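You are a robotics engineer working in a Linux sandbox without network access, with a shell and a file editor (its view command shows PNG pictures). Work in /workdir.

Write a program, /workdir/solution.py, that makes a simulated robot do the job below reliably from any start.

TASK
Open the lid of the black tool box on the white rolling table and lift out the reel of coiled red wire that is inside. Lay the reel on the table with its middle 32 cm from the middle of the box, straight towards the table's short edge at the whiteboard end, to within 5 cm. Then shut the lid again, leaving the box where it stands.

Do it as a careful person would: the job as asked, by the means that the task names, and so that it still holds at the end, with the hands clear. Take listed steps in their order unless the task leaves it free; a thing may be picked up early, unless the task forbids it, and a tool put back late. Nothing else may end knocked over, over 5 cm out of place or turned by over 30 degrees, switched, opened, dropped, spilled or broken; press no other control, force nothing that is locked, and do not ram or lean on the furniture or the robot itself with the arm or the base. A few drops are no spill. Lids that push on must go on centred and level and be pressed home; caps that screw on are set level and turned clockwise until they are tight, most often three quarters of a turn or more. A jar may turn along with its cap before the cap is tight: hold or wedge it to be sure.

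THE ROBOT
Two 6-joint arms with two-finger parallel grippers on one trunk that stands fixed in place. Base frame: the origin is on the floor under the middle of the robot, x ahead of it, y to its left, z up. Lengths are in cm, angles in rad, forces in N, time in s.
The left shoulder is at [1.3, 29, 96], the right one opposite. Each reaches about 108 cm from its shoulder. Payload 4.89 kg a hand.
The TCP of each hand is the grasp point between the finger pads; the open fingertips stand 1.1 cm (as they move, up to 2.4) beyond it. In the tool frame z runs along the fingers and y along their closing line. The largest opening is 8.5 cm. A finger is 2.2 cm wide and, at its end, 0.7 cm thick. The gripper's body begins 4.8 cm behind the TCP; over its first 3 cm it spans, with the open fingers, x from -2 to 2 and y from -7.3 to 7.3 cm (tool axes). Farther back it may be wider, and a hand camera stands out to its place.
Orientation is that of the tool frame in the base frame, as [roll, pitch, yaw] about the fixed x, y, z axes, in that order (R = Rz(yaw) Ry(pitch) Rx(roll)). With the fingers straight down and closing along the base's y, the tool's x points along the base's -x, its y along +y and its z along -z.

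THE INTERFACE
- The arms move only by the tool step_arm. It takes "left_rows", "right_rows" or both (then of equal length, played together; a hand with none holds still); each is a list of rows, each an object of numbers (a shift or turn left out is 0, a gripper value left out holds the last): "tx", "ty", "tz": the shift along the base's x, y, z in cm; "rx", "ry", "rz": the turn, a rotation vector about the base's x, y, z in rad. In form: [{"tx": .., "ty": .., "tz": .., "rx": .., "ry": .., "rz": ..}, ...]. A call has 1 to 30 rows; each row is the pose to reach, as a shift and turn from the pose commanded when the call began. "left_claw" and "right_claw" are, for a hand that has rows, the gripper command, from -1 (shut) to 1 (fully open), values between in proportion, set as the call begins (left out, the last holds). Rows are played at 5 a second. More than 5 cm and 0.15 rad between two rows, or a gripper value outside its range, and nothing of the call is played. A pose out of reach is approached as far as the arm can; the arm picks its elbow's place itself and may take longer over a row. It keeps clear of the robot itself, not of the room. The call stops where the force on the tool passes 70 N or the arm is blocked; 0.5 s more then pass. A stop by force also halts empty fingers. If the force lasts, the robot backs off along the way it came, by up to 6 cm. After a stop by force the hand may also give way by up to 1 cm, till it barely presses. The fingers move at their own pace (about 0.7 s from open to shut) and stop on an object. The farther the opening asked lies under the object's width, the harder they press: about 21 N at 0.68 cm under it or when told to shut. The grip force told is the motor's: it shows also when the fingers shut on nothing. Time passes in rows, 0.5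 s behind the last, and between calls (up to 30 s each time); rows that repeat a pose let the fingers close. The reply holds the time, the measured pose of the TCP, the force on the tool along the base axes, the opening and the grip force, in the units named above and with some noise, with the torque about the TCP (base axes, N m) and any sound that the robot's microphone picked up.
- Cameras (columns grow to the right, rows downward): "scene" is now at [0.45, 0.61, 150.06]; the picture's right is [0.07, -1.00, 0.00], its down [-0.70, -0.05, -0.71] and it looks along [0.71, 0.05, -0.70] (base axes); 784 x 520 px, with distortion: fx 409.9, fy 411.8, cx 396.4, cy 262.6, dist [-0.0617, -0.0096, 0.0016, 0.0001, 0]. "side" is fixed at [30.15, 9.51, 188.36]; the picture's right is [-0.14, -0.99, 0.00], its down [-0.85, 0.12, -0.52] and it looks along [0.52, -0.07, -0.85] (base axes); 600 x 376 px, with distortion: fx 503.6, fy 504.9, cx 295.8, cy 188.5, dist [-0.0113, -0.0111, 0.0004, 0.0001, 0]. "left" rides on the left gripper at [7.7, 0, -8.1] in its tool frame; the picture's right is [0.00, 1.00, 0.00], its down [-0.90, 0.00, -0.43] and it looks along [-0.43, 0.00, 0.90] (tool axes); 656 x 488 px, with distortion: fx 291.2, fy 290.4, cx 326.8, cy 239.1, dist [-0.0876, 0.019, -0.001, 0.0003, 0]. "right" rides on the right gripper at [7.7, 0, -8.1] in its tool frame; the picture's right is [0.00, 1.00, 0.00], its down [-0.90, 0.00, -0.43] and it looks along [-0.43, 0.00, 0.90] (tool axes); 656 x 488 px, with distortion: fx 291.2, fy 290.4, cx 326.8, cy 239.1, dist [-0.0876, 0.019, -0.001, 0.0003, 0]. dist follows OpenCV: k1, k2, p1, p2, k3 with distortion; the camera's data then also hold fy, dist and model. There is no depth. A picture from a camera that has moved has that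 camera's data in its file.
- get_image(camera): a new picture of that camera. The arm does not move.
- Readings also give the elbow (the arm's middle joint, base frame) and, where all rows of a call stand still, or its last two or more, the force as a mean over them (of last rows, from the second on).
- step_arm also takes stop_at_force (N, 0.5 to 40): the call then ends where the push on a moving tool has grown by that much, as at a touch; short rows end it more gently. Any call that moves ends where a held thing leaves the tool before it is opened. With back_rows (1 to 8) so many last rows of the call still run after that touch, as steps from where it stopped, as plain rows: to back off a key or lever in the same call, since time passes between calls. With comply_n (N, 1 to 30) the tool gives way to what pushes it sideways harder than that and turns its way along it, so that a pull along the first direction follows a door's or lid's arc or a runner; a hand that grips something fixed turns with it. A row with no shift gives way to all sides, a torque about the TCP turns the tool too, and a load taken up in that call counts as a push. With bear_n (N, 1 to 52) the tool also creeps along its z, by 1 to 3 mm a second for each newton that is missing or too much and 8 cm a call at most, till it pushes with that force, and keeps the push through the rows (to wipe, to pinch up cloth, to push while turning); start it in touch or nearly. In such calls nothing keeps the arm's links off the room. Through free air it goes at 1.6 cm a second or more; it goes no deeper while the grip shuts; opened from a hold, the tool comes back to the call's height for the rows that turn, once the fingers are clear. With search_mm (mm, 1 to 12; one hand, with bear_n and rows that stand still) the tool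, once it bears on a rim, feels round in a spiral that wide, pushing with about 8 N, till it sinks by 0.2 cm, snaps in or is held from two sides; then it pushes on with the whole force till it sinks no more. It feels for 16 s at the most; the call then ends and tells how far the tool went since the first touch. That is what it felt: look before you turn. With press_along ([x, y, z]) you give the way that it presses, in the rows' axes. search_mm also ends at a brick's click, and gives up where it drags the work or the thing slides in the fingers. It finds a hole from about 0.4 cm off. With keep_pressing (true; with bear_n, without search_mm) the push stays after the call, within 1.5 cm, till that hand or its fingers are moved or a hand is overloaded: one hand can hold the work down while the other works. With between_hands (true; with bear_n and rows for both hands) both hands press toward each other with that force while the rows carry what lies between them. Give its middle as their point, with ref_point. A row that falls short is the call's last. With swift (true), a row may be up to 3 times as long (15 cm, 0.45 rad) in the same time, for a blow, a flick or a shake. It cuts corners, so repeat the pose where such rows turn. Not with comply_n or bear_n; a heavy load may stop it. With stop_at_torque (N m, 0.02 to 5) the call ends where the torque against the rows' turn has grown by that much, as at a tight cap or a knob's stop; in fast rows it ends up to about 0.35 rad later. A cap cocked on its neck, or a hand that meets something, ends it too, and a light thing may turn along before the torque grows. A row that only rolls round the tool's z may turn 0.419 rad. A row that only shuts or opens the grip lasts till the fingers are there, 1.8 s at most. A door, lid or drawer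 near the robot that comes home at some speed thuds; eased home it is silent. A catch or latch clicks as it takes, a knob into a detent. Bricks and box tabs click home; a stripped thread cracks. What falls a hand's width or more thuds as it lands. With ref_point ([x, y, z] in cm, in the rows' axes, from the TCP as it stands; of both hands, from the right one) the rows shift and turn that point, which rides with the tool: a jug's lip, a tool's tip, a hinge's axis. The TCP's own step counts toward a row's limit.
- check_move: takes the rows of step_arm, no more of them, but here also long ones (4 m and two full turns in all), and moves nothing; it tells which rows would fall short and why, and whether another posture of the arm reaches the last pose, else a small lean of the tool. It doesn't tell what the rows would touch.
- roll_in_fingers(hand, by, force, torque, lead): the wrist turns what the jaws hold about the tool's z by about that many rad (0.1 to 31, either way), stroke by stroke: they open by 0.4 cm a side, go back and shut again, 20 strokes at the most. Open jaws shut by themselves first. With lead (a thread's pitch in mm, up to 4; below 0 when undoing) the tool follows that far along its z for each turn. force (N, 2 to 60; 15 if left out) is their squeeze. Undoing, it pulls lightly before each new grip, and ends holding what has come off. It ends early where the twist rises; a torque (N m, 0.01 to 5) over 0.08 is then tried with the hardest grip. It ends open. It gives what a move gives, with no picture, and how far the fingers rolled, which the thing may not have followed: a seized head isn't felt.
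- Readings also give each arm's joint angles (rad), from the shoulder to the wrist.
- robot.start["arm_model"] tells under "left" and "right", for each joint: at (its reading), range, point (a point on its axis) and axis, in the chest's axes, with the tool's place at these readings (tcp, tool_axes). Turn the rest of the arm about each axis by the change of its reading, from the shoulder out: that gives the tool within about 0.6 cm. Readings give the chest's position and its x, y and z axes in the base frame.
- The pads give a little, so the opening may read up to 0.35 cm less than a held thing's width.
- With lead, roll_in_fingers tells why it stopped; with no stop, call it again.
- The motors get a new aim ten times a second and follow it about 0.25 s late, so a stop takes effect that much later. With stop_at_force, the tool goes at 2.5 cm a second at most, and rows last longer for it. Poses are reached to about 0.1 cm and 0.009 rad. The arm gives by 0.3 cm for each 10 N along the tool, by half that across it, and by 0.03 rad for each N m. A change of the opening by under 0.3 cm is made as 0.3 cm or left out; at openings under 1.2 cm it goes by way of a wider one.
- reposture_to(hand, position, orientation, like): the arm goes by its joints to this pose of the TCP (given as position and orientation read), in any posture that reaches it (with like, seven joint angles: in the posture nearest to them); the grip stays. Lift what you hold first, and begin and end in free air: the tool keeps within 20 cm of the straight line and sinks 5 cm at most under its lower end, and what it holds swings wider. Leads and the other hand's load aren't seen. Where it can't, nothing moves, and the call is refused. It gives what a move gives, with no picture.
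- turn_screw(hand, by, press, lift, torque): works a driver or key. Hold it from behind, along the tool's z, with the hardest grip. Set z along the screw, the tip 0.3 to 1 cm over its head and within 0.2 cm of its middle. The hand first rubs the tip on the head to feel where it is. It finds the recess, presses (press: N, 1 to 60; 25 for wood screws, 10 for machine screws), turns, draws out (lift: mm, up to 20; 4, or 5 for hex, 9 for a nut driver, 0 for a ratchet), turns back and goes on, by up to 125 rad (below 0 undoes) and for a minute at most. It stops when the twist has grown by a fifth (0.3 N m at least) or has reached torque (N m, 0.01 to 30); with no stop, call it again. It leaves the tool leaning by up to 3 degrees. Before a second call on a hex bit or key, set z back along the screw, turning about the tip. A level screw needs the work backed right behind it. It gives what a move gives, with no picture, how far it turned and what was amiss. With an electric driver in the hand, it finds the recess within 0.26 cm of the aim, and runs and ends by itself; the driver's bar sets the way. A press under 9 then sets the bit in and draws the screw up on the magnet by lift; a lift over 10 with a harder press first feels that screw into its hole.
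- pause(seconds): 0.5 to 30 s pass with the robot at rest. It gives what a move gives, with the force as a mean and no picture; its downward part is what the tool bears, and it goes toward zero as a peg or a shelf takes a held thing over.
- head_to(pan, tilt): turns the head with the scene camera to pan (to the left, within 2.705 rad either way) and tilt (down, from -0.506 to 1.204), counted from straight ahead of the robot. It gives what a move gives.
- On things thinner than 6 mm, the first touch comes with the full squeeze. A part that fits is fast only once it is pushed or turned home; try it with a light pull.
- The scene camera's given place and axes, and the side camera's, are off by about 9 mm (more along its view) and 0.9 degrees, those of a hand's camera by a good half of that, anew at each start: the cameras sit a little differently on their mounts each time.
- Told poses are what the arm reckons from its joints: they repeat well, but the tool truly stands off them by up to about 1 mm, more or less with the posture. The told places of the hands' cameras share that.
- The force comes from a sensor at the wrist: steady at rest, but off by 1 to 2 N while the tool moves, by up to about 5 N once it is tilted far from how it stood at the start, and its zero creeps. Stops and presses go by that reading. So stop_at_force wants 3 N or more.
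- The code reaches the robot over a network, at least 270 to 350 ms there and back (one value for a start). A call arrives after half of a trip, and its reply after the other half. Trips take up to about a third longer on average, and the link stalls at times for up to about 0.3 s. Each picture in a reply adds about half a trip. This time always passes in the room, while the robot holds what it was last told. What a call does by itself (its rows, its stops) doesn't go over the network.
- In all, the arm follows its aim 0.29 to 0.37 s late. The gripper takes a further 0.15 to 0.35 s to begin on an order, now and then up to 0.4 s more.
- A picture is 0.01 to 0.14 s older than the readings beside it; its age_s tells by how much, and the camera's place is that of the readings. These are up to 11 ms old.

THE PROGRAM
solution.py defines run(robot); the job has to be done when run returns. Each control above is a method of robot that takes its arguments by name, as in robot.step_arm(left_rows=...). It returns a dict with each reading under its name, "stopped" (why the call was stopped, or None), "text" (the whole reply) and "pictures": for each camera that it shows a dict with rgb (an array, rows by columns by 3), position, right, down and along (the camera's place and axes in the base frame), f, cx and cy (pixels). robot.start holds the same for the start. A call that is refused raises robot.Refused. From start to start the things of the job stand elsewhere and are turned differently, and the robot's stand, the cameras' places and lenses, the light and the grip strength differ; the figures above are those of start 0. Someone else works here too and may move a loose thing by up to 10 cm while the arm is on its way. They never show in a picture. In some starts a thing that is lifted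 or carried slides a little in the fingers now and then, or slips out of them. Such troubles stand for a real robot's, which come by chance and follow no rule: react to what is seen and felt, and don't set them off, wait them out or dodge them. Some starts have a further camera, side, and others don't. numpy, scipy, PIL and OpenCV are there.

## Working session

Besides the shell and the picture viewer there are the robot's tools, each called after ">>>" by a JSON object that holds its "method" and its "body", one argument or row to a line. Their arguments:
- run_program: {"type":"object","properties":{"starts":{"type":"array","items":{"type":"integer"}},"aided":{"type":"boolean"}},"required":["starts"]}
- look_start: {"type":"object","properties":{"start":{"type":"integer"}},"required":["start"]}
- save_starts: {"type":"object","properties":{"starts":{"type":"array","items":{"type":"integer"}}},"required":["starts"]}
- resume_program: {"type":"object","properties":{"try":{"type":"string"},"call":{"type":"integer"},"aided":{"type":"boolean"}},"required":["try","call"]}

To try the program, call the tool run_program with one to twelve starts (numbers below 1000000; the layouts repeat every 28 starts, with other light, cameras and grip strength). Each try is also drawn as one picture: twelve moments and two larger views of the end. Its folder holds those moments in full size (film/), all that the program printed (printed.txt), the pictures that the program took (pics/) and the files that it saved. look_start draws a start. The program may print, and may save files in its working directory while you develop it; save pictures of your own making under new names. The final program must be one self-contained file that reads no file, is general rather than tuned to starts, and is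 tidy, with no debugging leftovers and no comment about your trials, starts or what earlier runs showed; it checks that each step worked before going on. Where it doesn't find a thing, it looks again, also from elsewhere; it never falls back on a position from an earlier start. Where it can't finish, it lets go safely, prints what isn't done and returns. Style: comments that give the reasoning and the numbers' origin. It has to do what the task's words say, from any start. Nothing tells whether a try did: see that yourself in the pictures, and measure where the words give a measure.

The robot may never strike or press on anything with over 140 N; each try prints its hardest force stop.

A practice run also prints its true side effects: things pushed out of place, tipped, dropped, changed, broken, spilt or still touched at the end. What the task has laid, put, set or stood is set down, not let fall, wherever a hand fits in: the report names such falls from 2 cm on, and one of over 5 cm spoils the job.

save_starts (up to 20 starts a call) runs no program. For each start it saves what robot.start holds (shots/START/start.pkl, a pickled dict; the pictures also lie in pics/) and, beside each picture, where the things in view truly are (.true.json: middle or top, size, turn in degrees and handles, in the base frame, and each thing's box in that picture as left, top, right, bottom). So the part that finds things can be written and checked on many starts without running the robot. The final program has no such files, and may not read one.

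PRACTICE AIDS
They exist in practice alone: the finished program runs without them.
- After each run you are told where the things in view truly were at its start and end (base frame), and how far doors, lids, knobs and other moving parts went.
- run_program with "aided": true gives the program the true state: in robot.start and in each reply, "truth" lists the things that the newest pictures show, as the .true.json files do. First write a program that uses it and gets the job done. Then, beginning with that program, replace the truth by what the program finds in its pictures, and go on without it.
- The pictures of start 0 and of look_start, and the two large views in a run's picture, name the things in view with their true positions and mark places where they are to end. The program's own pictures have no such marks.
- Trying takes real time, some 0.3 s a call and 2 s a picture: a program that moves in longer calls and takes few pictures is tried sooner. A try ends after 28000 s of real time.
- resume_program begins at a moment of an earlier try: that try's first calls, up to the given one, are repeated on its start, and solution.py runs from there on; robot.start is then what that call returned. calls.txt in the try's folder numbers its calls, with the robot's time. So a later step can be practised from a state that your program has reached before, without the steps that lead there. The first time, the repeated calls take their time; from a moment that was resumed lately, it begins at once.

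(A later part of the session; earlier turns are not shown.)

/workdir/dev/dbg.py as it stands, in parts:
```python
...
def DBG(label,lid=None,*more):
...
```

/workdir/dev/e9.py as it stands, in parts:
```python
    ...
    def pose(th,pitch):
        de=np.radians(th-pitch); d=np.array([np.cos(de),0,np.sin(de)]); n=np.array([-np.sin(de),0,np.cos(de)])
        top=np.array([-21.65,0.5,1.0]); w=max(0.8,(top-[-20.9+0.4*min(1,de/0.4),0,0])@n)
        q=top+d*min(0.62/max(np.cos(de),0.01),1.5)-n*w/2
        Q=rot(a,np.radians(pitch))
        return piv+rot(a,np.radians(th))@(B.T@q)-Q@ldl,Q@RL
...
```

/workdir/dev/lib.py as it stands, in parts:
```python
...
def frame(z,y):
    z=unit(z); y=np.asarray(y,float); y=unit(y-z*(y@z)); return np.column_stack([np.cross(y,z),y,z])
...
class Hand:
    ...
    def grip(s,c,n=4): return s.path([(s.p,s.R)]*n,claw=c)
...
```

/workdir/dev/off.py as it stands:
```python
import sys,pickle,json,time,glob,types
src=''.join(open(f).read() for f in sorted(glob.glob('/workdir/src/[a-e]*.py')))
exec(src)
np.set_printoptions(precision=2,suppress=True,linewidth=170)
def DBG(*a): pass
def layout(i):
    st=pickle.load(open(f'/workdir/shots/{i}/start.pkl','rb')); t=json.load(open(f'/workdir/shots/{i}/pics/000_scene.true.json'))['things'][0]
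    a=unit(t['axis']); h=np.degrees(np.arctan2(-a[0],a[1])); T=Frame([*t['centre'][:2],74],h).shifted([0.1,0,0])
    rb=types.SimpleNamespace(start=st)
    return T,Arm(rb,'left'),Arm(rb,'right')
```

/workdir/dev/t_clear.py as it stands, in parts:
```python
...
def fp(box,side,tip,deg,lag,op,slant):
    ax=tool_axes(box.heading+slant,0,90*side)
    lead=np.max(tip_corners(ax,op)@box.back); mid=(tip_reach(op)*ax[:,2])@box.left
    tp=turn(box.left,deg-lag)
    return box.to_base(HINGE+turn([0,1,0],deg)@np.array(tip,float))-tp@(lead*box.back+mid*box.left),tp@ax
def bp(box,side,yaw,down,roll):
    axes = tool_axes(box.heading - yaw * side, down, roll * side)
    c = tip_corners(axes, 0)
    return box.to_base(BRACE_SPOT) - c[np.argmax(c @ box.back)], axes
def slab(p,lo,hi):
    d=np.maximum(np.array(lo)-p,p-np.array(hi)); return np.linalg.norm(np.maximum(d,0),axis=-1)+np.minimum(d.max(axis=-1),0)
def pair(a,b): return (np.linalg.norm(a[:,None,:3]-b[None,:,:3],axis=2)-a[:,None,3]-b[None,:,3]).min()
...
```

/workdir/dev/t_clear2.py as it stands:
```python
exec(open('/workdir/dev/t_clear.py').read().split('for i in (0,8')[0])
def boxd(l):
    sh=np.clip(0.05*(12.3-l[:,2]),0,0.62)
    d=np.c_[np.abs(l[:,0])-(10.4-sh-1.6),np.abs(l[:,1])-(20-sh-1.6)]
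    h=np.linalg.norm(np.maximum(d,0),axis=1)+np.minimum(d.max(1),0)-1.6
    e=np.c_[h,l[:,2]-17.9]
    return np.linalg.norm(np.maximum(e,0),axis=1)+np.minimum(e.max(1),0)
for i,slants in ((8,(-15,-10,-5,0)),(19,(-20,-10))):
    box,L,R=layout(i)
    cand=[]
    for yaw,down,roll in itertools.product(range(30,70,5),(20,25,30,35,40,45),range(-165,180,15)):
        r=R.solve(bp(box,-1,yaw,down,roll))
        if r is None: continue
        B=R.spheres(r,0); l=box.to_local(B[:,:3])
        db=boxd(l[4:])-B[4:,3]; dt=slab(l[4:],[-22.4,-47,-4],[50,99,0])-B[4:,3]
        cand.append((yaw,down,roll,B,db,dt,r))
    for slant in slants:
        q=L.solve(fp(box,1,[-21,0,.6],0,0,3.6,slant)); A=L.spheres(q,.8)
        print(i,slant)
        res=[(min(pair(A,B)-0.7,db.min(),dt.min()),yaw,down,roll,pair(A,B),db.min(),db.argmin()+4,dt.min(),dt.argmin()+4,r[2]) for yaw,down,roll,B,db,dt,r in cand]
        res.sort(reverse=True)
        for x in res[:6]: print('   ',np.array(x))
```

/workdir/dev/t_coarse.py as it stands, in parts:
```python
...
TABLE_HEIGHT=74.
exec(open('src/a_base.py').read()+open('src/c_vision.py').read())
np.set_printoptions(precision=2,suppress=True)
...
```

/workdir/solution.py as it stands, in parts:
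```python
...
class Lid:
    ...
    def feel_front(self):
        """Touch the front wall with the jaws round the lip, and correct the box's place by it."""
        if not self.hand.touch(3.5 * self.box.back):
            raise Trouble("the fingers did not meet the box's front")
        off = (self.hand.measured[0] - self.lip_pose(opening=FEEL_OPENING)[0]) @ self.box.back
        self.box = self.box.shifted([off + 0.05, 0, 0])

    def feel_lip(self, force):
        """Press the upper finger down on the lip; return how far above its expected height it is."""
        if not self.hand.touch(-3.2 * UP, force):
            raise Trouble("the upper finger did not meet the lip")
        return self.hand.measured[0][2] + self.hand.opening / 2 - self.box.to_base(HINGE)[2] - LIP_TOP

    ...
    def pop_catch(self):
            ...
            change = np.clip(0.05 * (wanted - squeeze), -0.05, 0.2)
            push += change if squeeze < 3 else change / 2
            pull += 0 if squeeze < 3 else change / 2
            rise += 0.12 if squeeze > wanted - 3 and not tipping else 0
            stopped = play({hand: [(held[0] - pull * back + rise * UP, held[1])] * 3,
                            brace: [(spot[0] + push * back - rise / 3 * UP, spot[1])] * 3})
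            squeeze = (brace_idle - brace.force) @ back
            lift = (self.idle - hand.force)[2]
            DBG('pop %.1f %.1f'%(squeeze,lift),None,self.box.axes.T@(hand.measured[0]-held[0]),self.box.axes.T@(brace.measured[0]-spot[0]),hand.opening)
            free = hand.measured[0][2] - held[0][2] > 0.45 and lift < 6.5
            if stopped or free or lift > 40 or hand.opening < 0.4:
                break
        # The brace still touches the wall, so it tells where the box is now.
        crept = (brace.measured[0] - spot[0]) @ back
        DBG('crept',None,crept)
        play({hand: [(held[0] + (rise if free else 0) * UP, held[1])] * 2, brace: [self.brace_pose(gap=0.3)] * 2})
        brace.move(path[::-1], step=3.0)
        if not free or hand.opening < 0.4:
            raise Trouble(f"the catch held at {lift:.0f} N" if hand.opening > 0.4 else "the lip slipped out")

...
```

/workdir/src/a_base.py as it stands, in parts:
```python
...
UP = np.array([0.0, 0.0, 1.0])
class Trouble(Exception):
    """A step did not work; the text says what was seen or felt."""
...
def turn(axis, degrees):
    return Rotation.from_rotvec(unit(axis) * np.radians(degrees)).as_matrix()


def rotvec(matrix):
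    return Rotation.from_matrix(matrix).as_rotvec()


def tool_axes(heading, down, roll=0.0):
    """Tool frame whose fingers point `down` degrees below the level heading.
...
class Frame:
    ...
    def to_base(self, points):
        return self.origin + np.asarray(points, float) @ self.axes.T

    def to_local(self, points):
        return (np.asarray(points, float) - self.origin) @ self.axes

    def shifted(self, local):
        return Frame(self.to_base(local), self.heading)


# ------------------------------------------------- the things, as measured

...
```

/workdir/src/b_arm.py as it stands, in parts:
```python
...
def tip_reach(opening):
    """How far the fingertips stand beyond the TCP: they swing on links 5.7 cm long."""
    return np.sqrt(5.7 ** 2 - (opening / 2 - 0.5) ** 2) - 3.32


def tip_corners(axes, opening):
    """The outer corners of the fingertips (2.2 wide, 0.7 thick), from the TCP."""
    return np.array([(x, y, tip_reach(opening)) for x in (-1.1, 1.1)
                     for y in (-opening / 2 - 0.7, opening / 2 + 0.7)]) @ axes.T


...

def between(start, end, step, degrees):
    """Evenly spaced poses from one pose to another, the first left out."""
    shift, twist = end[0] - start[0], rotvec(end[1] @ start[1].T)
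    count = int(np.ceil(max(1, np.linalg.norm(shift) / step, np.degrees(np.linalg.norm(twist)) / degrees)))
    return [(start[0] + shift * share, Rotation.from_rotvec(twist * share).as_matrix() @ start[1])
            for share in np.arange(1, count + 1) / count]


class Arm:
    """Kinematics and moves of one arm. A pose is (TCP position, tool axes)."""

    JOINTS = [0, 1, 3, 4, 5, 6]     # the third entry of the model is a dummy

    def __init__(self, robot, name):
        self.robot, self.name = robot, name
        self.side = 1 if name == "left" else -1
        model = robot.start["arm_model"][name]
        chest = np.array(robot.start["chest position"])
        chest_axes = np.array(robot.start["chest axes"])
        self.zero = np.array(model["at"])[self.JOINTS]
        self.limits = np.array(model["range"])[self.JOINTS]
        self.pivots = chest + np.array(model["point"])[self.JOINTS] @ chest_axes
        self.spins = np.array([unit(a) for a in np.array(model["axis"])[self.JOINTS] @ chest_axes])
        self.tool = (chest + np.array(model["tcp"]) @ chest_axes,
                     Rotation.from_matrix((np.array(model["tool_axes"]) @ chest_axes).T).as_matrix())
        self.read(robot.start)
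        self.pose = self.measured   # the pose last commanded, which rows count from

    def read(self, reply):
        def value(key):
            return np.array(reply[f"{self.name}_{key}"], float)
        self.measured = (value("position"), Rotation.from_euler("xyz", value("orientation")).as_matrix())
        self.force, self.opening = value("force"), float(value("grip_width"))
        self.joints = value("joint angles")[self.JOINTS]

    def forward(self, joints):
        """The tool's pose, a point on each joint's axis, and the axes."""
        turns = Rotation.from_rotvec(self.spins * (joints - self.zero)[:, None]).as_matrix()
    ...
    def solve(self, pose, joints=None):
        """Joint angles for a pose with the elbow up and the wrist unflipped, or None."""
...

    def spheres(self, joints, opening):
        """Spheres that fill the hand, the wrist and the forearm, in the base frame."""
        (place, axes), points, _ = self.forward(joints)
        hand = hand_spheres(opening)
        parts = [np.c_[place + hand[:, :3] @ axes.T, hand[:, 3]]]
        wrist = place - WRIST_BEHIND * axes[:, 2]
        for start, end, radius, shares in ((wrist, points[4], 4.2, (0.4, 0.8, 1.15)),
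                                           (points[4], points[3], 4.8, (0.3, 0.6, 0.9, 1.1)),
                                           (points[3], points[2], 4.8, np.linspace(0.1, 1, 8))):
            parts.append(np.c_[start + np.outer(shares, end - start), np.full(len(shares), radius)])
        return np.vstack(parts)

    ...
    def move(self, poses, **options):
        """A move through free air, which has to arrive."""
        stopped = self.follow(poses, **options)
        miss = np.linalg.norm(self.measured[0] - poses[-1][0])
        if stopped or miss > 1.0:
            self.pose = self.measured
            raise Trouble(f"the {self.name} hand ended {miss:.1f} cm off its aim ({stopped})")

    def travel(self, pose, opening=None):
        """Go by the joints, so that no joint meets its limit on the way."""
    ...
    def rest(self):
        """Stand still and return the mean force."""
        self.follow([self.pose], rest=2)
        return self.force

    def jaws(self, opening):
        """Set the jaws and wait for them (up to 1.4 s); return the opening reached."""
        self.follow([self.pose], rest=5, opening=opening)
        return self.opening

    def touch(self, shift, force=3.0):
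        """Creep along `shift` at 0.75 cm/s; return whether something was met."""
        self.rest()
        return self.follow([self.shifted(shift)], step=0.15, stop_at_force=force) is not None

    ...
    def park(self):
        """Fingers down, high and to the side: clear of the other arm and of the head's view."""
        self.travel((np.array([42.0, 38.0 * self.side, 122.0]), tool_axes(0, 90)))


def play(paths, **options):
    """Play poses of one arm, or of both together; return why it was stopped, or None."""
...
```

```bash
cd /workdir && cp -r src src_old1 && python3 - <<'EOF'
import re
a=open('src/a_base.py').read()
i=a.index('# ------------------------------------------------- the things')
a=a[:i]+'''def between(start, end, step, degrees):
    """Evenly spaced poses (place, axes) from one pose to another, the first left out."""
    shift, twist = end[0] - start[0], rotvec(end[1] @ start[1].T)
    count = int(np.ceil(max(1, np.linalg.norm(shift) / step, np.degrees(np.linalg.norm(twist)) / degrees)))
    return [(start[0] + shift * share, Rotation.from_rotvec(twist * share).as_matrix() @ start[1])
            for share in np.arange(1, count + 1) / count]


def backed(pose, back, rise=0.0):
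    """The pose drawn back along the fingers, and raised."""
    return pose[0] - back * pose[1][:, 2] + rise * UP, pose[1]


# ------------------------------------------------- the things, as measured

TABLE_HEIGHT = 74.0     # only a first guess for the pictures; a touch refines it
HINGE = np.array([10.6, 0.0, 12.4])
OPEN_DEGREES = 105.0    # the lid's stop, where it stays by its own weight
# The lid frame is the box frame moved to the hinge and turned with the lid.
LID_FRONT = -21.0       # outer face of the lid's front wall
LID_WALL = 0.5          # its thickness
LIP_DEPTH, LIP_BOTTOM, LIP_TOP = 0.7, 0.2, 1.0
LIP_THICKNESS, LIP_MIDDLE = LIP_TOP - LIP_BOTTOM, (LIP_TOP + LIP_BOTTOM) / 2
LIP_CORNER = np.array([LID_FRONT - LIP_DEPTH, 0, LIP_TOP])      # outer and upper
RIM_CORNER = np.array([LID_FRONT + LID_WALL, 0, 0])             # inner and lower
BRACE_SPOT = np.array([-9.8, 0.0, 3.5])     # low on the tapered front wall, for leverage
BOX_FLOOR = 0.4
REEL_RADIUS, REEL_HEIGHT = 2.8, 2.8
# The box stands square to the table, and the whiteboard end is to its right.
GOAL = np.array([0.0, -32.0, 0.0])


def on_lid(points, degrees):
    """From the lid frame to the box frame."""
    return HINGE + np.asarray(points, float) @ turn([0, 1, 0], degrees).T

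'''
open('src/a_base.py','w').write(a)
b=open('src/b_arm.py').read()
i=b.index('def between('); j=b.index('class Arm')
b=b[:i]+b[j:]
b=b.replace('''        self.force, self.opening = value("force"), float(value("grip_width"))
''','''        self.force = value("mean force" if f"{self.name}_mean force" in reply else "force")
        self.opening = float(value("grip_width"))
''')
b=b.replace('''    def spheres(self, joints''','''    def ease(self, poses):
        """How far (rad) the elbow and the wrist stay from straight at these poses; 0 if out of reach."""
        solutions = [self.solve(pose) for pose in poses]
        return min(0.0 if joints is None else min(joints[2], joints[4]) for joints in solutions)

    def spheres(self, joints''')
open('src/b_arm.py','w').write(b)
EOF
cat > src/d_lid.py <<'EOF'

# --------------------------------------------------------------------- lid

FEEL_OPENING = 3.6      # takes in the lip even if its height is 1.3 cm off
EDGE_OPENING = 5.0      # takes in the lid's edge with 1.7 cm to spare on each side
LOOSE_OPENING = 2.4     # lets the edge pivot between the fingers, but not leave them
PROP_DEGREES = 50.0     # well short of the lid's balance at about 62 degrees
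LOOSE_DEGREES = 40.0
LOWEST_PITCH = -12.0    # pointing higher, the wrist would hang down to the table
LIP_SLANT = -15.0       # the two hands come in from either side, to make room


class Lid:
    """Opens and shuts the lid with one hand, while the other braces or props.

    A hand that turned with the lid all the way would end out of reach, so there
    are two grips: on the lip's faces, the only hold a shut lid gives, and from
    the open side on wall and lip together (the edge). The `lag` of a grip is
    the angle by which the fingers rise from the plane of the lid's rim.
    """

    def __init__(self, box, hand, helper):
        self.box, self.hand, self.helper = box, hand, helper
        # The less the lag changes on the way, the less the edge has to slide in the pinch.
        for self.last_pitch, self.edge_slant in itertools.product(range(40, 10, -5), (0, -10, -20, -30)):
            edge = [self.edge_pose(PROP_DEGREES), self.edge_pose(OPEN_DEGREES), self.loose_pose(0)]
            if hand.ease(edge) > 0.5:
                break
        self.in_reach = min(hand.ease(edge + [self.lip_pose(), self.lip_pose(PROP_DEGREES)]),
                            helper.ease([self.brace_pose(), self.prop_pose()])) > 0

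    def finger_pose(self, tip, degrees, lag, slant, opening):
        """Jaws one above the other, the leading corners of their tips round `tip` (lid frame)."""
        box, side = self.box, self.hand.side
        axes = tool_axes(box.heading + slant * side, 0, 90 * side)
        lead = np.max(tip_corners(axes, opening) @ box.back) * box.back
        lead += (tip_reach(opening) * axes[:, 2] @ box.left) * box.left
        tipped = turn(box.left, degrees - lag)
        return box.to_base(on_lid(tip, degrees)) - tipped @ lead, tipped @ axes

    def lip_pose(self, degrees=0.0, gap=0.05, rise=0.0, opening=LIP_THICKNESS):
        return self.finger_pose([LID_FRONT - gap, 0, LIP_MIDDLE + rise], degrees, 0, LIP_SLANT, opening)

    def edge_grip(self, degrees):
        """The lag at this opening angle, and the directions along and across the fingers."""
        lag = degrees - np.interp(degrees, [10, LOOSE_DEGREES, PROP_DEGREES, OPEN_DEGREES],
                                  [0, LOWEST_PITCH, LOWEST_PITCH, self.last_pitch])
        along, _, across = turn([0, 1, 0], -lag).T
        return lag, along, across

    def edge_pose(self, degrees):
        """Pinching the edge. With the tips 1.4 cm past the lip the outer one just clears the wall."""
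        lag, along, across = self.edge_grip(degrees)
        width = (LIP_CORNER - RIM_CORNER) @ across
        return self.finger_pose(LIP_CORNER + 1.4 * along - width / 2 * across, degrees, lag,
                                self.edge_slant, width)

    def loose_pose(self, degrees):
        """The rim lying on the lower finger, as deep as the upper one allows without meeting the wall."""
        lag, along, across = self.edge_grip(degrees)
        depth = min(1.5, (LOOSE_OPENING * along[2] - LID_WALL - 0.05) / along[0])
        return self.finger_pose(RIM_CORNER + depth * along + LOOSE_OPENING / 2 * across, degrees, lag,
                                self.edge_slant, LOOSE_OPENING)

    def brace_pose(self, gap=0.0, aside=0.0):
        """Shut fingertips on the front wall under the lip, the hand clear of wall, table and other hand."""
        side = self.helper.side
        axes = tool_axes(self.box.heading - 55 * side, 30, -75 * side)
        corners = tip_corners(axes, 0)
        spot = self.box.to_base(BRACE_SPOT + [-gap, aside * side, 0])
        return spot - corners[np.argmax(corners @ self.box.back)], axes

    def prop_pose(self, gap=0.0):
        """Shut fingers, 2.2 cm deep under the rim near the lid's corner."""
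        side = self.helper.side
        axes = tool_axes(self.box.heading - 40 * side, 10, -90 * side)
        rim = self.box.to_base(on_lid(RIM_CORNER + [0, 14 * side, 0], PROP_DEGREES))
        return rim - (0.9 + gap) * UP - (tip_reach(0) - 2.2) * axes[:, 2], axes

    def swing(self, grip, start, end, step=3.0):
        """Follow the lid's arc in this grip; 3 degrees a row are 5.5 cm a second."""
        angles = np.linspace(start, end, int(abs(end - start) / step) + 2)
        self.hand.move([grip(degrees) for degrees in angles], rest=2)

    def pinch(self, least, most, what):
        if not least < self.hand.jaws(0) < most:
            raise Trouble(f"the jaws shut to {self.hand.opening:.1f} cm, not on the lid's {what}")

    def face_lip(self):
        ready = self.lip_pose(gap=4.0, opening=FEEL_OPENING)
        self.hand.travel(backed(ready, 2, 12), opening=FEEL_OPENING)
        self.hand.move([ready], step=2.5)

    def feel_front(self, gap):
        """Touch the front wall with the jaws round the lip, and correct the box's place by it."""
        hand = self.hand
        hand.move([self.lip_pose(gap=gap, opening=FEEL_OPENING)], step=1.0)
        if not hand.touch((gap + 1.5) * self.box.back):
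            raise Trouble("the fingers did not meet the box's front")
        off = (hand.measured[0] - self.lip_pose(opening=FEEL_OPENING)[0]) @ self.box.back
        self.box = self.box.shifted([off, 0, 0])
        hand.move([self.lip_pose(gap=0.1, opening=FEEL_OPENING)])

    def feel_lip(self, force=3.0):
        """Press the upper finger down on the lip; return how far above its expected height it is."""
        hand = self.hand
        if not hand.touch(-3.2 * UP, force):
            raise Trouble("the upper finger did not meet the lip")
        return hand.measured[0][2] + hand.opening / 2 - self.box.to_base(HINGE)[2] - LIP_TOP

    def pop_catch(self):
        """Pinch the lip and lift it bit by bit while the hands squeeze the box between lip and foot.

        Alone, the box tips at 10 N on the lip. Each newton of squeeze adds about
        one more, by its leverage and by the brace's friction. As both hands act
        on one upright line and cancel out, the box neither slides nor turns.
        """
        hand, brace, back = self.hand, self.helper, self.box.back
        hand.move([self.lip_pose()], step=0.5)
        hand_idle = hand.rest()
        self.idle = hand_idle
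        self.pinch(0.5, 1.1, "lip")
        beside = self.brace_pose(gap=1.0, aside=4.0)
        path = [backed(self.brace_pose(gap=4.0, aside=8.0), 12, 12), backed(self.brace_pose(gap=2.0, aside=4.0), 6, 2),
                beside, self.brace_pose(gap=1.0)]
        brace.travel(path[0], opening=0)
        brace.move(path[1:], step=2.0)
        brace_idle = brace.rest()
        brace.move([self.brace_pose(gap=0.1)], step=0.5)
        held, spot = hand.pose, self.brace_pose()
        pull = push = rise = squeeze = lift = risen = 0.0
        for _ in range(40):
            tipping = risen > 0.3 and lift > 8
            wanted = max(6.0, lift - 1.0) + (4.0 if tipping else 0.0)
            # The two arms in series give 0.06 cm for each newton.
            change = np.clip(0.05 * (wanted - squeeze), -0.05, 0.2)
            push += change if squeeze < 3 else change / 2
            pull += 0 if squeeze < 3 else change / 2
            rise += 0.12 if squeeze > wanted - 3 and not tipping else 0
            stopped = play({hand: [(held[0] - pull * back + rise * UP, held[1])] * 3,
                            brace: [(spot[0] + push * back - rise / 3 * UP, spot[1])] * 3})
            squeeze, lift = (brace_idle - brace.force) @ back, (hand_idle - hand.force)[2]
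            risen = hand.measured[0][2] - held[0][2]
            DBG('pop %.1f %.1f'%(squeeze,lift),None,self.box.axes.T@(hand.measured[0]-held[0]),self.box.axes.T@(brace.measured[0]-spot[0]),hand.opening)
            # Free of the catch, the lid weighs about 3 N at its lip.
            free = risen > 0.45 and lift < 6.5
            if stopped or free or lift > 42 or hand.opening < 0.4:
                break
        play({hand: [(held[0] + (rise if free else 0) * UP, held[1])] * 2,
              brace: [self.brace_pose(gap=0.3)] * 2})
        brace.move(path[::-1], step=3.0)
        if hand.opening < 0.4:
            raise Trouble("the lip slipped out of the fingers")
        if not free:
            raise Trouble(f"the catch held at {lift:.0f} N")

    def change_grip(self):
        """Rest the lid on the other hand, and take it again by its edge."""
        hand, prop = self.hand, self.helper
        under = self.prop_pose(gap=1.5)
        prop.travel(backed(under, 10))
        prop.move([under], step=2.0)
        if not prop.touch(3.0 * UP):
            raise Trouble("the other hand did not meet the lid's rim")
        DBG('propped',self,prop.measured[0]-self.prop_pose()[0])
        hand.jaws(FEEL_OPENING)
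        DBG('released',self)
        edge = self.edge_pose(PROP_DEGREES)
        hand.move([backed(hand.pose, 6)], step=2.0)
        hand.move([backed(edge, 7)], opening=EDGE_OPENING)
        hand.move([edge], step=1.5)
        self.idle = hand.rest()
        self.pinch(0.9, 2.0, "edge")
        DBG('pinched',self)
        prop.move([under, backed(under, 10)], step=2.0)
        prop.park()

    def open(self):
        """Open the lid, the hand facing its lip, and ease it onto its stop."""
        hand = self.hand
        self.feel_front(2.0)
        DBG('front',self)
        self.box = self.box.shifted([0, 0, self.feel_lip() - 0.1])
        DBG('lip',self)
        self.pop_catch()
        DBG('popped',self)
        self.swing(self.lip_pose, 4, PROP_DEGREES)
        DBG('50',self)
        self.change_grip()
        DBG('changed',self)
        self.swing(self.edge_pose, PROP_DEGREES, OPEN_DEGREES - 1)
        DBG('104',self)
        hand.jaws(EDGE_OPENING)
        hand.move([backed(hand.pose, 10)], step=2.0)
        DBG('open',self)

    def shut(self):
        """Lower the open lid onto the box.

        Under 50 degrees of lag a pinch would squeeze the edge out, so from
        there on the jaws are loose and the lid lies on the lower finger.
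        """
        hand = self.hand
        edge = self.edge_pose(OPEN_DEGREES)
        hand.travel(backed(edge, 10), opening=EDGE_OPENING)
        hand.move([edge], step=1.5)
        self.idle = hand.rest()
        self.pinch(0.9, 2.0, "edge")
        DBG('regrip',self)
        self.swing(self.edge_pose, OPEN_DEGREES, LOOSE_DEGREES)
        DBG('40',self)
        hand.jaws(LOOSE_OPENING)
        DBG('loose',self)
        self.swing(self.loose_pose, LOOSE_DEGREES - 2, 20)
        DBG('20',self)
        self.swing(self.loose_pose, 20, 8)
        DBG('8',self)
        self.swing(self.loose_pose, 8, 3,step=1.0)
        DBG('3',self)
        self.swing(self.loose_pose, 3, -1.5,step=1.0)
        DBG('0',self)
        hand.move([backed(hand.pose, 4)], step=1.0)
        DBG('away',self)

    def press_home(self):
        """Press the lip down until it lies as low as it did at first."""
        self.feel_front(1.0)
        DBG('front',self)
        DBG('light',self,self.feel_lip())
        for force in (15.0, 28.0, 40.0):
            self.hand.move([self.lip_pose(gap=0.1, opening=FEEL_OPENING)], step=0.5)
            r=self.feel_lip(force)
            DBG('pressed',self,r)
            self.hand.move([self.lip_pose(gap=0.1, opening=FEEL_OPENING)], step=0.5)
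            ajar = self.feel_lip() - 0.1
            DBG('ajar',self,ajar)
            if ajar < 0.2:
                break
        self.hand.move([self.lip_pose(gap=gap, opening=FEEL_OPENING) for gap in (0.1, 4.0)], step=1.0)
        if ajar >= 0.2:
            raise Trouble(f"the lid stays {ajar:.1f} cm ajar")
EOF
cat > dev/t_lidpath.py <<'EOF'
exec(open('/workdir/dev/t_clear2.py').read().split('for i,slants')[0])
def lidd(l,deg):
    p=(l-HINGE)@turn([0,1,0],deg)
    return slab(p,[-21,-20,0],[0,20,5.5])
def bodyd(l):
    return np.maximum(boxd(l),l[:,2]-12.3)
def rep(arm,poses,op,deg=None,other=None,skip=4):
    m=dict(q=9,box=99,tab=99,clut=99,lid=99,other=99)
    for k,p in enumerate(poses):
        q=arm.solve(p)
        if q is None: m['q']=0; continue
        S=arm.spheres(q,op); l=box.to_local(S[:,:3])[skip:]; r=S[skip:,3]
        m['q']=min(m['q'],q[2],q[4]); m['box']=min(m['box'],(bodyd(l)-r).min()); m['tab']=min(m['tab'],(slab(l,[-22.4,-47,-4],[50,99,0])-r).min())
        m['clut']=min(m['clut'],(slab(l,[-22,21,0],[50,99,6])-r).min())
        if deg is not None: m['lid']=min(m['lid'],(lidd(l,deg[k] if hasattr(deg,'__len__') else deg)-r).min())
        if other is not None: m['other']=min(m['other'],pair(S,other))
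    return ' '.join(f'{k} {v:.1f}' if k!='q' else f'q {v:.2f}' for k,v in m.items() if v<8)
def dense(ps): return [ps[0]]+[p for a,b in zip(ps,ps[1:]) for p in between(a,b,3,8)]
for i in map(int,sys.argv[1:]):
    box,L,R=layout(i); lid=Lid(box,L,R)
    print(i,box.origin[:2],lid.in_reach,lid.last_pitch,lid.edge_slant)
    sp=lambda a,p,o:a.spheres(a.solve(p),o)
    ready=lid.lip_pose(gap=4.0, opening=FEEL_OPENING)
    print('  approach',rep(L,dense([backed(ready,2,12),ready,lid.lip_pose()]),3.6,0))
    path=[backed(lid.brace_pose(gap=4.0, aside=8.0), 12, 12), backed(lid.brace_pose(gap=2.0, aside=4.0), 6, 2),lid.brace_pose(1,4),lid.brace_pose(1),lid.brace_pose()]
    print('  brace',rep(R,dense(path),0,0,sp(L,lid.lip_pose(),.8)))
    d=np.arange(0,51,5); print('  swing',rep(L,[lid.lip_pose(x) for x in d],.8,d,sp(R,path[0],0)))
    u=lid.prop_pose(1.5); print('  prop',rep(R,dense([path[0],backed(u,10),u,lid.prop_pose()]),0,50,sp(L,lid.lip_pose(50),.8)))
    e=lid.edge_pose(50); print('  change',rep(L,dense([backed(lid.lip_pose(50),6),backed(e,7),e]),5,50,sp(R,lid.prop_pose(),0)))
    d=np.arange(40,106,5); print('  edge',rep(L,[lid.edge_pose(x) for x in d]+[backed(lid.edge_pose(105),10)],1.4,list(d)+[105]))
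    d=np.arange(0,41,4); print('  loose',rep(L,[lid.loose_pose(x) for x in d],2.4,d))
EOF
python3 dev/t_lidpath.py 0 8 3 1 15 2 10 12 21 19
```

```text
0 [86.57  9.53] True 40 0
  approach q 0.24 box 4.3 tab 6.3 lid 4.3
  brace q 1.10 box 1.3 tab 1.3 lid 2.0 other 1.8
  swing q 0.33 box 3.6 tab 6.5 lid 4.0
  prop q 1.48 lid 0.4
  change q 0.60 box 6.7 lid 3.7 other 6.7
  edge q 0.53 box 6.0 tab 7.2 lid 2.4
  loose q 0.65 box 2.8 tab 7.0 lid 2.6
8 [85.27 10.93] True 40 0
  approach q 0.21 box 4.3 tab 6.3 lid 4.3
  brace q 1.10 box 1.3 tab 1.3 lid 2.0 other 1.8
  swing q 0.30 box 3.6 tab 6.5 lid 4.0
  prop q 1.48 lid 0.4
  change q 0.58 box 6.7 lid 3.7 other 6.7
  edge q 0.67 box 6.0 tab 7.2 lid 2.4
  loose q 0.62 box 2.8 tab 7.0 lid 2.6
3 [80.77  8.33] True 40 0
  approach q 0.23 box 4.3 tab 6.3 lid 4.3
  brace q 1.31 box 1.3 tab 1.3 lid 2.0 other 1.8
  swing q 0.33 box 3.6 tab 6.5 lid 4.0
  prop q 1.65 lid 0.4
  change q 0.61 box 6.7 lid 3.7 other 6.7
  edge q 0.79 box 6.0 tab 7.1 lid 2.4
  loose q 0.66 box 2.8 tab 7.0 lid 2.6
1 [85.  32.2] True 40 0
  approach q 0.00 box 4.3 tab 6.3 lid 4.3
  brace q 0.92 box 1.3 tab 1.3 lid 2.0 other 1.8
  swing q 1.06 box 3.6 tab 6.5 lid 4.0
  prop q 1.07 lid 0.4
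  change q 1.17 box 6.7 clut 6.4 lid 3.7 other 6.7
  edge q 0.99 box 6.0 tab 6.9 clut 6.2 lid 2.4
  loose q 1.48 box 2.8 tab 7.0 clut 6.5 lid 2.6
15 [90.  33.6] True 40 0
  approach q 1.01 box 4.3 tab 6.3 lid 4.3
  brace q 0.63 box 1.3 tab 1.3 lid 2.0 other 1.8
  swing q 1.06 box 3.6 tab 6.5 lid 4.0
  prop q 0.80 lid 0.4
  change q 1.17 box 6.7 clut 6.5 lid 3.7 other 6.7
  edge q 0.70 box 6.0 tab 6.9 clut 6.4 lid 2.4
  loose q 1.46 box 2.8 tab 7.0 clut 6.6 lid 2.6
2 [88.6 13. ] True 40 -10
  approach q 1.49 box 4.3 tab 6.3 clut 7.1 lid 4.3
  brace q 0.88 box 1.3 tab 1.4 lid 2.0 other 1.8
  swing q 1.40 box 3.6 tab 6.5 clut 7.1 lid 3.9
  prop q 0.87 lid 0.4
  change q 1.39 box 6.7 clut 3.5 lid 3.8
  edge q 0.55 box 6.0 tab 6.8 clut 2.0 lid 2.5
  loose q 1.51 box 2.7 tab 7.0 clut 2.4 lid 2.7
10 [ 85.  -10.4] True 15 -30
  approach q 1.35 box 4.3 tab 2.0 clut 2.2 lid 4.3
  brace q 0.57 box 1.3 tab 1.3 lid 2.0 other 1.8
  swing q 1.11 box 3.6 tab 2.0 clut 2.2 lid 4.0
  prop q 0.49 lid 0.4
  change q 1.16 box 3.7 clut 2.5 lid 3.4
  edge q 0.24 box 2.2 tab 6.6 clut 1.1 lid 1.3
  loose q 1.25 box 2.8 tab 1.4 clut -0.6 lid 2.4
12 [85. -6.] True 20 -30
  approach q 1.47 box 4.3 tab 2.7 clut 2.8 lid 4.3
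  brace q 0.61 box 1.3 tab 1.3 lid 2.0 other 1.8
  swing q 1.22 box 3.6 tab 2.7 clut 2.8 lid 4.0
  prop q 0.55 lid 0.4
  change q 1.27 box 4.4 clut 2.6 lid 3.4
  edge q 0.51 box 2.9 tab 6.5 clut 1.1 lid 1.6
  loose q 1.35 box 2.8 tab 2.1 clut -0.2 lid 2.4
21 [85. -1.] True 40 -30
  approach q 1.58 box 4.3 tab 3.6 clut 3.6 lid 4.3
  brace q 0.67 box 1.3 tab 1.3 lid 2.0 other 1.8
  swing q 1.33 box 3.6 tab 3.6 clut 3.6 lid 4.0
  prop q 0.63 lid 0.4
  change q 1.29 box 5.2 clut 2.9 lid 3.4
  edge q 0.53 box 4.4 tab 6.5 clut 1.1 lid 2.2
  loose q 1.33 box 2.7 tab 3.1 clut 0.4 lid 2.4
19 [85.  15.8] True 40 0
  approach q 1.44 box 4.3 tab 6.3 clut 7.7 lid 4.3
  brace q 0.93 box 1.3 tab 1.4 lid 2.0 other 1.8
  swing q 1.37 box 3.6 tab 6.5 clut 7.7 lid 3.9
  prop q 0.92 lid 0.4
  change q 1.36 box 6.5 clut 6.3 lid 3.7 other 6.7
  edge q 0.78 box 5.9 tab 6.7 clut 5.1 lid 2.4
  loose q 1.59 box 2.8 tab 6.5 clut 5.3 lid 2.6
```

```bash
cd /workdir && sed -i 's/    box,L,R=layout(i); lid=Lid(box,L,R)/    box,L,R=layout(abs(i)); L,R=(L,R) if i>=0 else (R,L); lid=Lid(box,L,R)/' dev/t_lidpath.py && python3 dev/t_lidpath.py -10 -12 -21 -11 11 -24 24; cat > /tmp/t.py <<'EOF'
exec(open('/workdir/dev/off.py').read())
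box,L,R=layout(1); lid=Lid(box,L,R); print(L.limits)
ready=lid.lip_pose(gap=4.0, opening=FEEL_OPENING)
for p in [backed(ready,2,12)]+between(backed(ready,2,12),ready,3,8): print(L.solve(p))
EOF
python3 /tmp/t.py
```

```text
-10 [ 85.  -10.4] True 40 0
  approach q 1.56 box 4.3 tab 6.2 lid 4.3
  brace q 0.84 box 1.3 tab 1.3 clut -1.5 lid 2.0 other 1.8
  swing q 1.43 box 3.6 tab 6.2 lid 3.9
  prop q 0.83 lid 0.4
  change q 1.42 box 5.3 lid 3.7 other 6.7
  edge q 0.65 box 4.8 tab 6.6 lid 2.4
  loose q 1.50 box 2.8 tab 5.2 lid 2.6
-12 [85. -6.] True 40 -10
  approach q 1.65 box 4.3 tab 5.1 lid 4.3
  brace q 0.77 box 1.3 tab 1.3 clut -0.3 lid 2.0 other 1.8
  swing q 1.45 box 3.6 tab 5.1 lid 4.0
  prop q 0.76 lid 0.4
  change q 1.42 box 5.3 lid 3.8
  edge q 0.63 box 4.6 tab 6.6 lid 2.5
  loose q 1.50 box 2.7 tab 5.1 lid 2.7
-21 [85. -1.] True 40 -20
  approach q 1.63 box 4.3 tab 3.9 lid 4.3
  brace q 0.70 box 1.3 tab 1.3 clut 1.1 lid 2.0 other 1.8
  swing q 1.37 box 3.6 tab 3.9 lid 4.0
  prop q 0.67 lid 0.4
  change q 1.38 box 4.9 lid 3.7
  edge q 0.56 box 4.4 tab 6.7 lid 2.4
  loose q 1.46 box 2.7 tab 4.1 lid 2.6
-11 [85.   2.1] True 35 -20
  approach q 1.56 box 4.3 tab 3.3 lid 4.3
  brace q 0.66 box 1.3 tab 1.3 clut 2.1 lid 2.0 other 1.8
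  swing q 1.30 box 3.6 tab 3.3 lid 4.0
  prop q 0.62 lid 0.4
  change q 1.32 box 4.2 lid 3.7
  edge q 0.53 box 3.5 tab 6.7 lid 2.3
  loose q 1.40 box 2.8 tab 3.5 lid 2.6
11 [85.   2.1] True 40 -20
  approach q 1.65 box 4.3 tab 4.2 clut 4.2 lid 4.3
  brace q 0.71 box 1.3 tab 1.3 lid 2.0 other 1.8
  swing q 1.39 box 3.6 tab 4.2 clut 4.2 lid 4.0
  prop q 0.69 lid 0.4
  change q 1.40 box 5.1 clut 2.7 lid 3.7
  edge q 0.59 box 4.6 tab 6.7 clut 0.8 lid 2.4
  loose q 1.48 box 2.8 tab 4.3 clut 0.8 lid 2.6
-24 [85.   3.2] True 35 -30
  approach q 1.54 box 4.3 tab 3.2 lid 4.3
  brace q 0.64 box 1.3 tab 1.3 clut 2.4 lid 2.0 other 1.8
  swing q 1.28 box 3.6 tab 3.2 lid 4.0
  prop q 0.60 lid 0.4
  change q 1.33 box 4.9 lid 3.4
  edge q 0.52 box 3.9 tab 6.5 lid 2.1
  loose q 1.37 box 2.8 tab 2.6 lid 2.4
24 [85.   3.2] True 40 -10
  approach q 1.67 box 4.3 tab 4.4 clut 4.4 lid 4.3
  brace q 0.73 box 1.3 tab 1.3 lid 2.0 other 1.8
  swing q 1.40 box 3.6 tab 4.4 clut 4.4 lid 4.0
  prop q 0.71 lid 0.4
  change q 1.36 box 4.7 clut 3.3 lid 3.8
  edge q 0.54 box 4.1 tab 6.6 clut 2.0 lid 2.5
  loose q 1.44 box 2.7 tab 4.5 clut 2.1 lid 2.7
[[-2.97  2.97]
 [-1.66  1.95]
 [ 0.03  2.86]
 [-1.15  4.76]
 [-2.97  2.97]
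 [-3.05  3.05]]
[-0.31  0.73  2.26  4.56  1.   -1.57]
[-0.3   0.8   2.23  4.6   1.01 -1.57]
[-0.29  0.87  2.2   4.64  1.02 -1.57]
[-0.29  0.94  2.17  4.68  1.02 -1.57]
None
None
```

```bash
cd /workdir && cat > /tmp/t.py <<'EOF'
exec(open('/workdir/dev/t_clear2.py').read().split('for i,slants')[0])
res={}
for i,side in ((8,1),(0,1),(15,1),(19,1),(11,1),(21,1),(10,-1),(12,-1),(21,-1)):
    box,L,R=layout(i)
    H,Bc=(L,R) if side>0 else (R,L)
    q=H.solve(fp(box,side,[-21,0,.6],0,0,3.6,-15*side)); A=H.spheres(q,.8)
    for c in itertools.product(range(45,70,5),(28,30,33,36,40),(-105,-90,-75,-60,-45,60,75)):
        r=Bc.solve(bp(box,-side,*c))
        if r is None: res.setdefault(c,[]).append((-9,)*5); continue
        B=Bc.spheres(r,0); l=box.to_local(B[:,:3])
        db=boxd(l[4:])-B[4:,3]; dt=slab(l[4:],[-22.4,-47,-4],[50,99,0])-B[4:,3]; dc=slab(l,[-22,21,0],[50,99,5])-B[:,3]
        res.setdefault(c,[]).append((pair(A,B),db.min(),dt.min(),dc.min(),r[2]))
out=sorted(((min((np.min(v,0)-[.6,0,0,0,0])[:4]),c,np.min(v,0)) for c,v in res.items()),key=lambda x:-x[0])
for o in out[:10]: print(o)
for i in range(28):
    box,L,R=layout(i); H,Bc=(L,R) if box.origin[1]>-3 else (R,L); lid=Lid(box,H,Bc); H.limits[3,1]=6
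    print(i,[H.solve(lid.lip_pose(gap=g))[3].round(2) for g in (0,2,4)],[H.solve(lid.loose_pose(g))[3].round(2) for g in (0,10,20,30,40)],H.solve(backed(lid.edge_pose(50),7))[3].round(2))
EOF
python3 /tmp/t.py
```

```text
(np.float64(0.5239409216759555), (60, 33, -45), array([1.12, 0.6 , 3.3 , 0.66, 0.6 ]))
(np.float64(0.44773954015474704), (50, 33, -75), array([1.09, 0.45, 1.89, 0.67, 0.64]))
(np.float64(0.3647112525045836), (55, 36, -75), array([0.96, 0.79, 2.44, 1.59, 0.63]))
(np.float64(0.35840458456227964), (60, 33, -90), array([1.32, 0.43, 1.96, 0.36, 0.61]))
(np.float64(0.34312214584624634), (45, 30, -75), array([0.98, 0.44, 1.35, 0.34, 0.63]))
(np.float64(0.3198992376847869), (55, 33, -75), array([1.4 , 1.04, 1.89, 0.32, 0.63]))
(np.float64(0.19834219092146022), (60, 33, -60), array([0.98, 0.2 , 3.17, 0.89, 0.59]))
(np.float64(0.1781587560941561), (60, 36, -90), array([0.78, 0.23, 2.51, 1.77, 0.6 ]))
(np.float64(0.1399938428163784), (60, 36, -45), array([0.74, 0.35, 3.85, 2.07, 0.59]))
(np.float64(0.13290175129647075), (45, 28, 60), array([0.98, 0.21, 2.24, 0.13, 0.6 ]))
0 [np.float64(4.22), np.float64(4.25), np.float64(4.29)] [np.float64(4.33), np.float64(4.28), np.float64(4.31), np.float64(4.33), np.float64(4.33)] 4.41
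1 [np.float64(4.63), np.float64(4.69), np.float64(4.74)] [np.float64(4.61), np.float64(4.55), np.float64(4.54), np.float64(4.52), np.float64(4.49)] 4.57
2 [np.float64(4.42), np.float64(4.47), np.float64(4.51)] [np.float64(4.4), np.float64(4.34), np.float64(4.34), np.float64(4.33), np.float64(4.31)] 4.39
3 [np.float64(4.35), np.float64(4.39), np.float64(4.43)] [np.float64(4.46), np.float64(4.4), np.float64(4.44), np.float64(4.45), np.float64(4.45)] 4.53
4 [np.float64(4.34), np.float64(4.38), np.float64(4.41)] [np.float64(4.45), np.float64(4.39), np.float64(4.42), np.float64(4.43), np.float64(4.43)] 4.51
5 [np.float64(4.21), np.float64(4.25), np.float64(4.28)] [np.float64(4.33), np.float64(4.27), np.float64(4.31), np.float64(4.33), np.float64(4.33)] 4.41
6 [np.float64(4.6), np.float64(4.64), np.float64(4.69)] [np.float64(4.54), np.float64(4.48), np.float64(4.48), np.float64(4.46), np.float64(4.44)] 4.51
7 [np.float64(4.62), np.float64(4.67), np.float64(4.72)] [np.float64(4.59), np.float64(4.52), np.float64(4.51), np.float64(4.49), np.float64(4.47)] 4.55
8 [np.float64(4.25), np.float64(4.28), np.float64(4.32)] [np.float64(4.37), np.float64(4.31), np.float64(4.35), np.float64(4.37), np.float64(4.37)] 4.45
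9 [np.float64(4.47), np.float64(4.52), np.float64(4.56)] [np.float64(4.4), np.float64(4.34), np.float64(4.34), np.float64(4.34), np.float64(4.32)] 4.39
10 [np.float64(4.47), np.float64(4.51), np.float64(4.55)] [np.float64(4.38), np.float64(4.33), np.float64(4.33), np.float64(4.33), np.float64(4.32)] 4.39
11 [np.float64(4.36), np.float64(4.39), np.float64(4.43)] [np.float64(4.37), np.float64(4.31), np.float64(4.31), np.float64(4.3), np.float64(4.28)] 4.37
12 [np.float64(4.41), np.float64(4.45), np.float64(4.49)] [np.float64(4.38), np.float64(4.32), np.float64(4.33), np.float64(4.32), np.float64(4.31)] 4.39
13 [np.float64(4.49), np.float64(4.53), np.float64(4.58)] [np.float64(4.41), np.float64(4.35), np.float64(4.36), np.float64(4.35), np.float64(4.34)] 4.41
14 [np.float64(4.41), np.float64(4.45), np.float64(4.49)] [np.float64(4.32), np.float64(4.26), np.float64(4.28), np.float64(4.28), np.float64(4.27)] 4.33
15 [np.float64(4.51), np.float64(4.56), np.float64(4.61)] [np.float64(4.5), np.float64(4.44), np.float64(4.43), np.float64(4.41), np.float64(4.39)] 4.47
16 [np.float64(4.51), np.float64(4.55), np.float64(4.6)] [np.float64(4.43), np.float64(4.37), np.float64(4.38), np.float64(4.37), np.float64(4.36)] 4.42
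17 [np.float64(4.61), np.float64(4.66), np.float64(4.71)] [np.float64(4.56), np.float64(4.5), np.float64(4.49), np.float64(4.47), np.float64(4.45)] 4.53
18 [np.float64(4.63), np.float64(4.68), np.float64(4.73)] [np.float64(4.55), np.float64(4.49), np.float64(4.49), np.float64(4.48), np.float64(4.46)] 4.53
19 [np.float64(4.53), np.float64(4.58), np.float64(4.62)] [np.float64(4.46), np.float64(4.4), np.float64(4.4), np.float64(4.39), np.float64(4.38)] 4.44
20 [np.float64(4.61), np.float64(4.66), np.float64(4.71)] [np.float64(4.54), np.float64(4.48), np.float64(4.48), np.float64(4.46), np.float64(4.45)] 4.52
21 [np.float64(4.31), np.float64(4.35), np.float64(4.38)] [np.float64(4.35), np.float64(4.29), np.float64(4.29), np.float64(4.27), np.float64(4.25)] 4.34
22 [np.float64(4.55), np.float64(4.6), np.float64(4.65)] [np.float64(4.49), np.float64(4.43), np.float64(4.43), np.float64(4.41), np.float64(4.4)] 4.47
23 [np.float64(4.63), np.float64(4.68), np.float64(4.73)] [np.float64(4.56), np.float64(4.49), np.float64(4.49), np.float64(4.48), np.float64(4.46)] 4.53
24 [np.float64(4.37), np.float64(4.41), np.float64(4.45)] [np.float64(4.34), np.float64(4.29), np.float64(4.29), np.float64(4.29), np.float64(4.27)] 4.35
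25 [np.float64(4.51), np.float64(4.55), np.float64(4.59)] [np.float64(4.43), np.float64(4.37), np.float64(4.37), np.float64(4.36), np.float64(4.35)] 4.42
26 [np.float64(4.62), np.float64(4.67), np.float64(4.72)] [np.float64(4.55), np.float64(4.48), np.float64(4.49), np.float64(4.47), np.float64(4.46)] 4.52
27 [np.float64(4.32), np.float64(4.35), np.float64(4.39)] [np.float64(4.35), np.float64(4.3), np.float64(4.29), np.float64(4.27), np.float64(4.25)] 4.34
```

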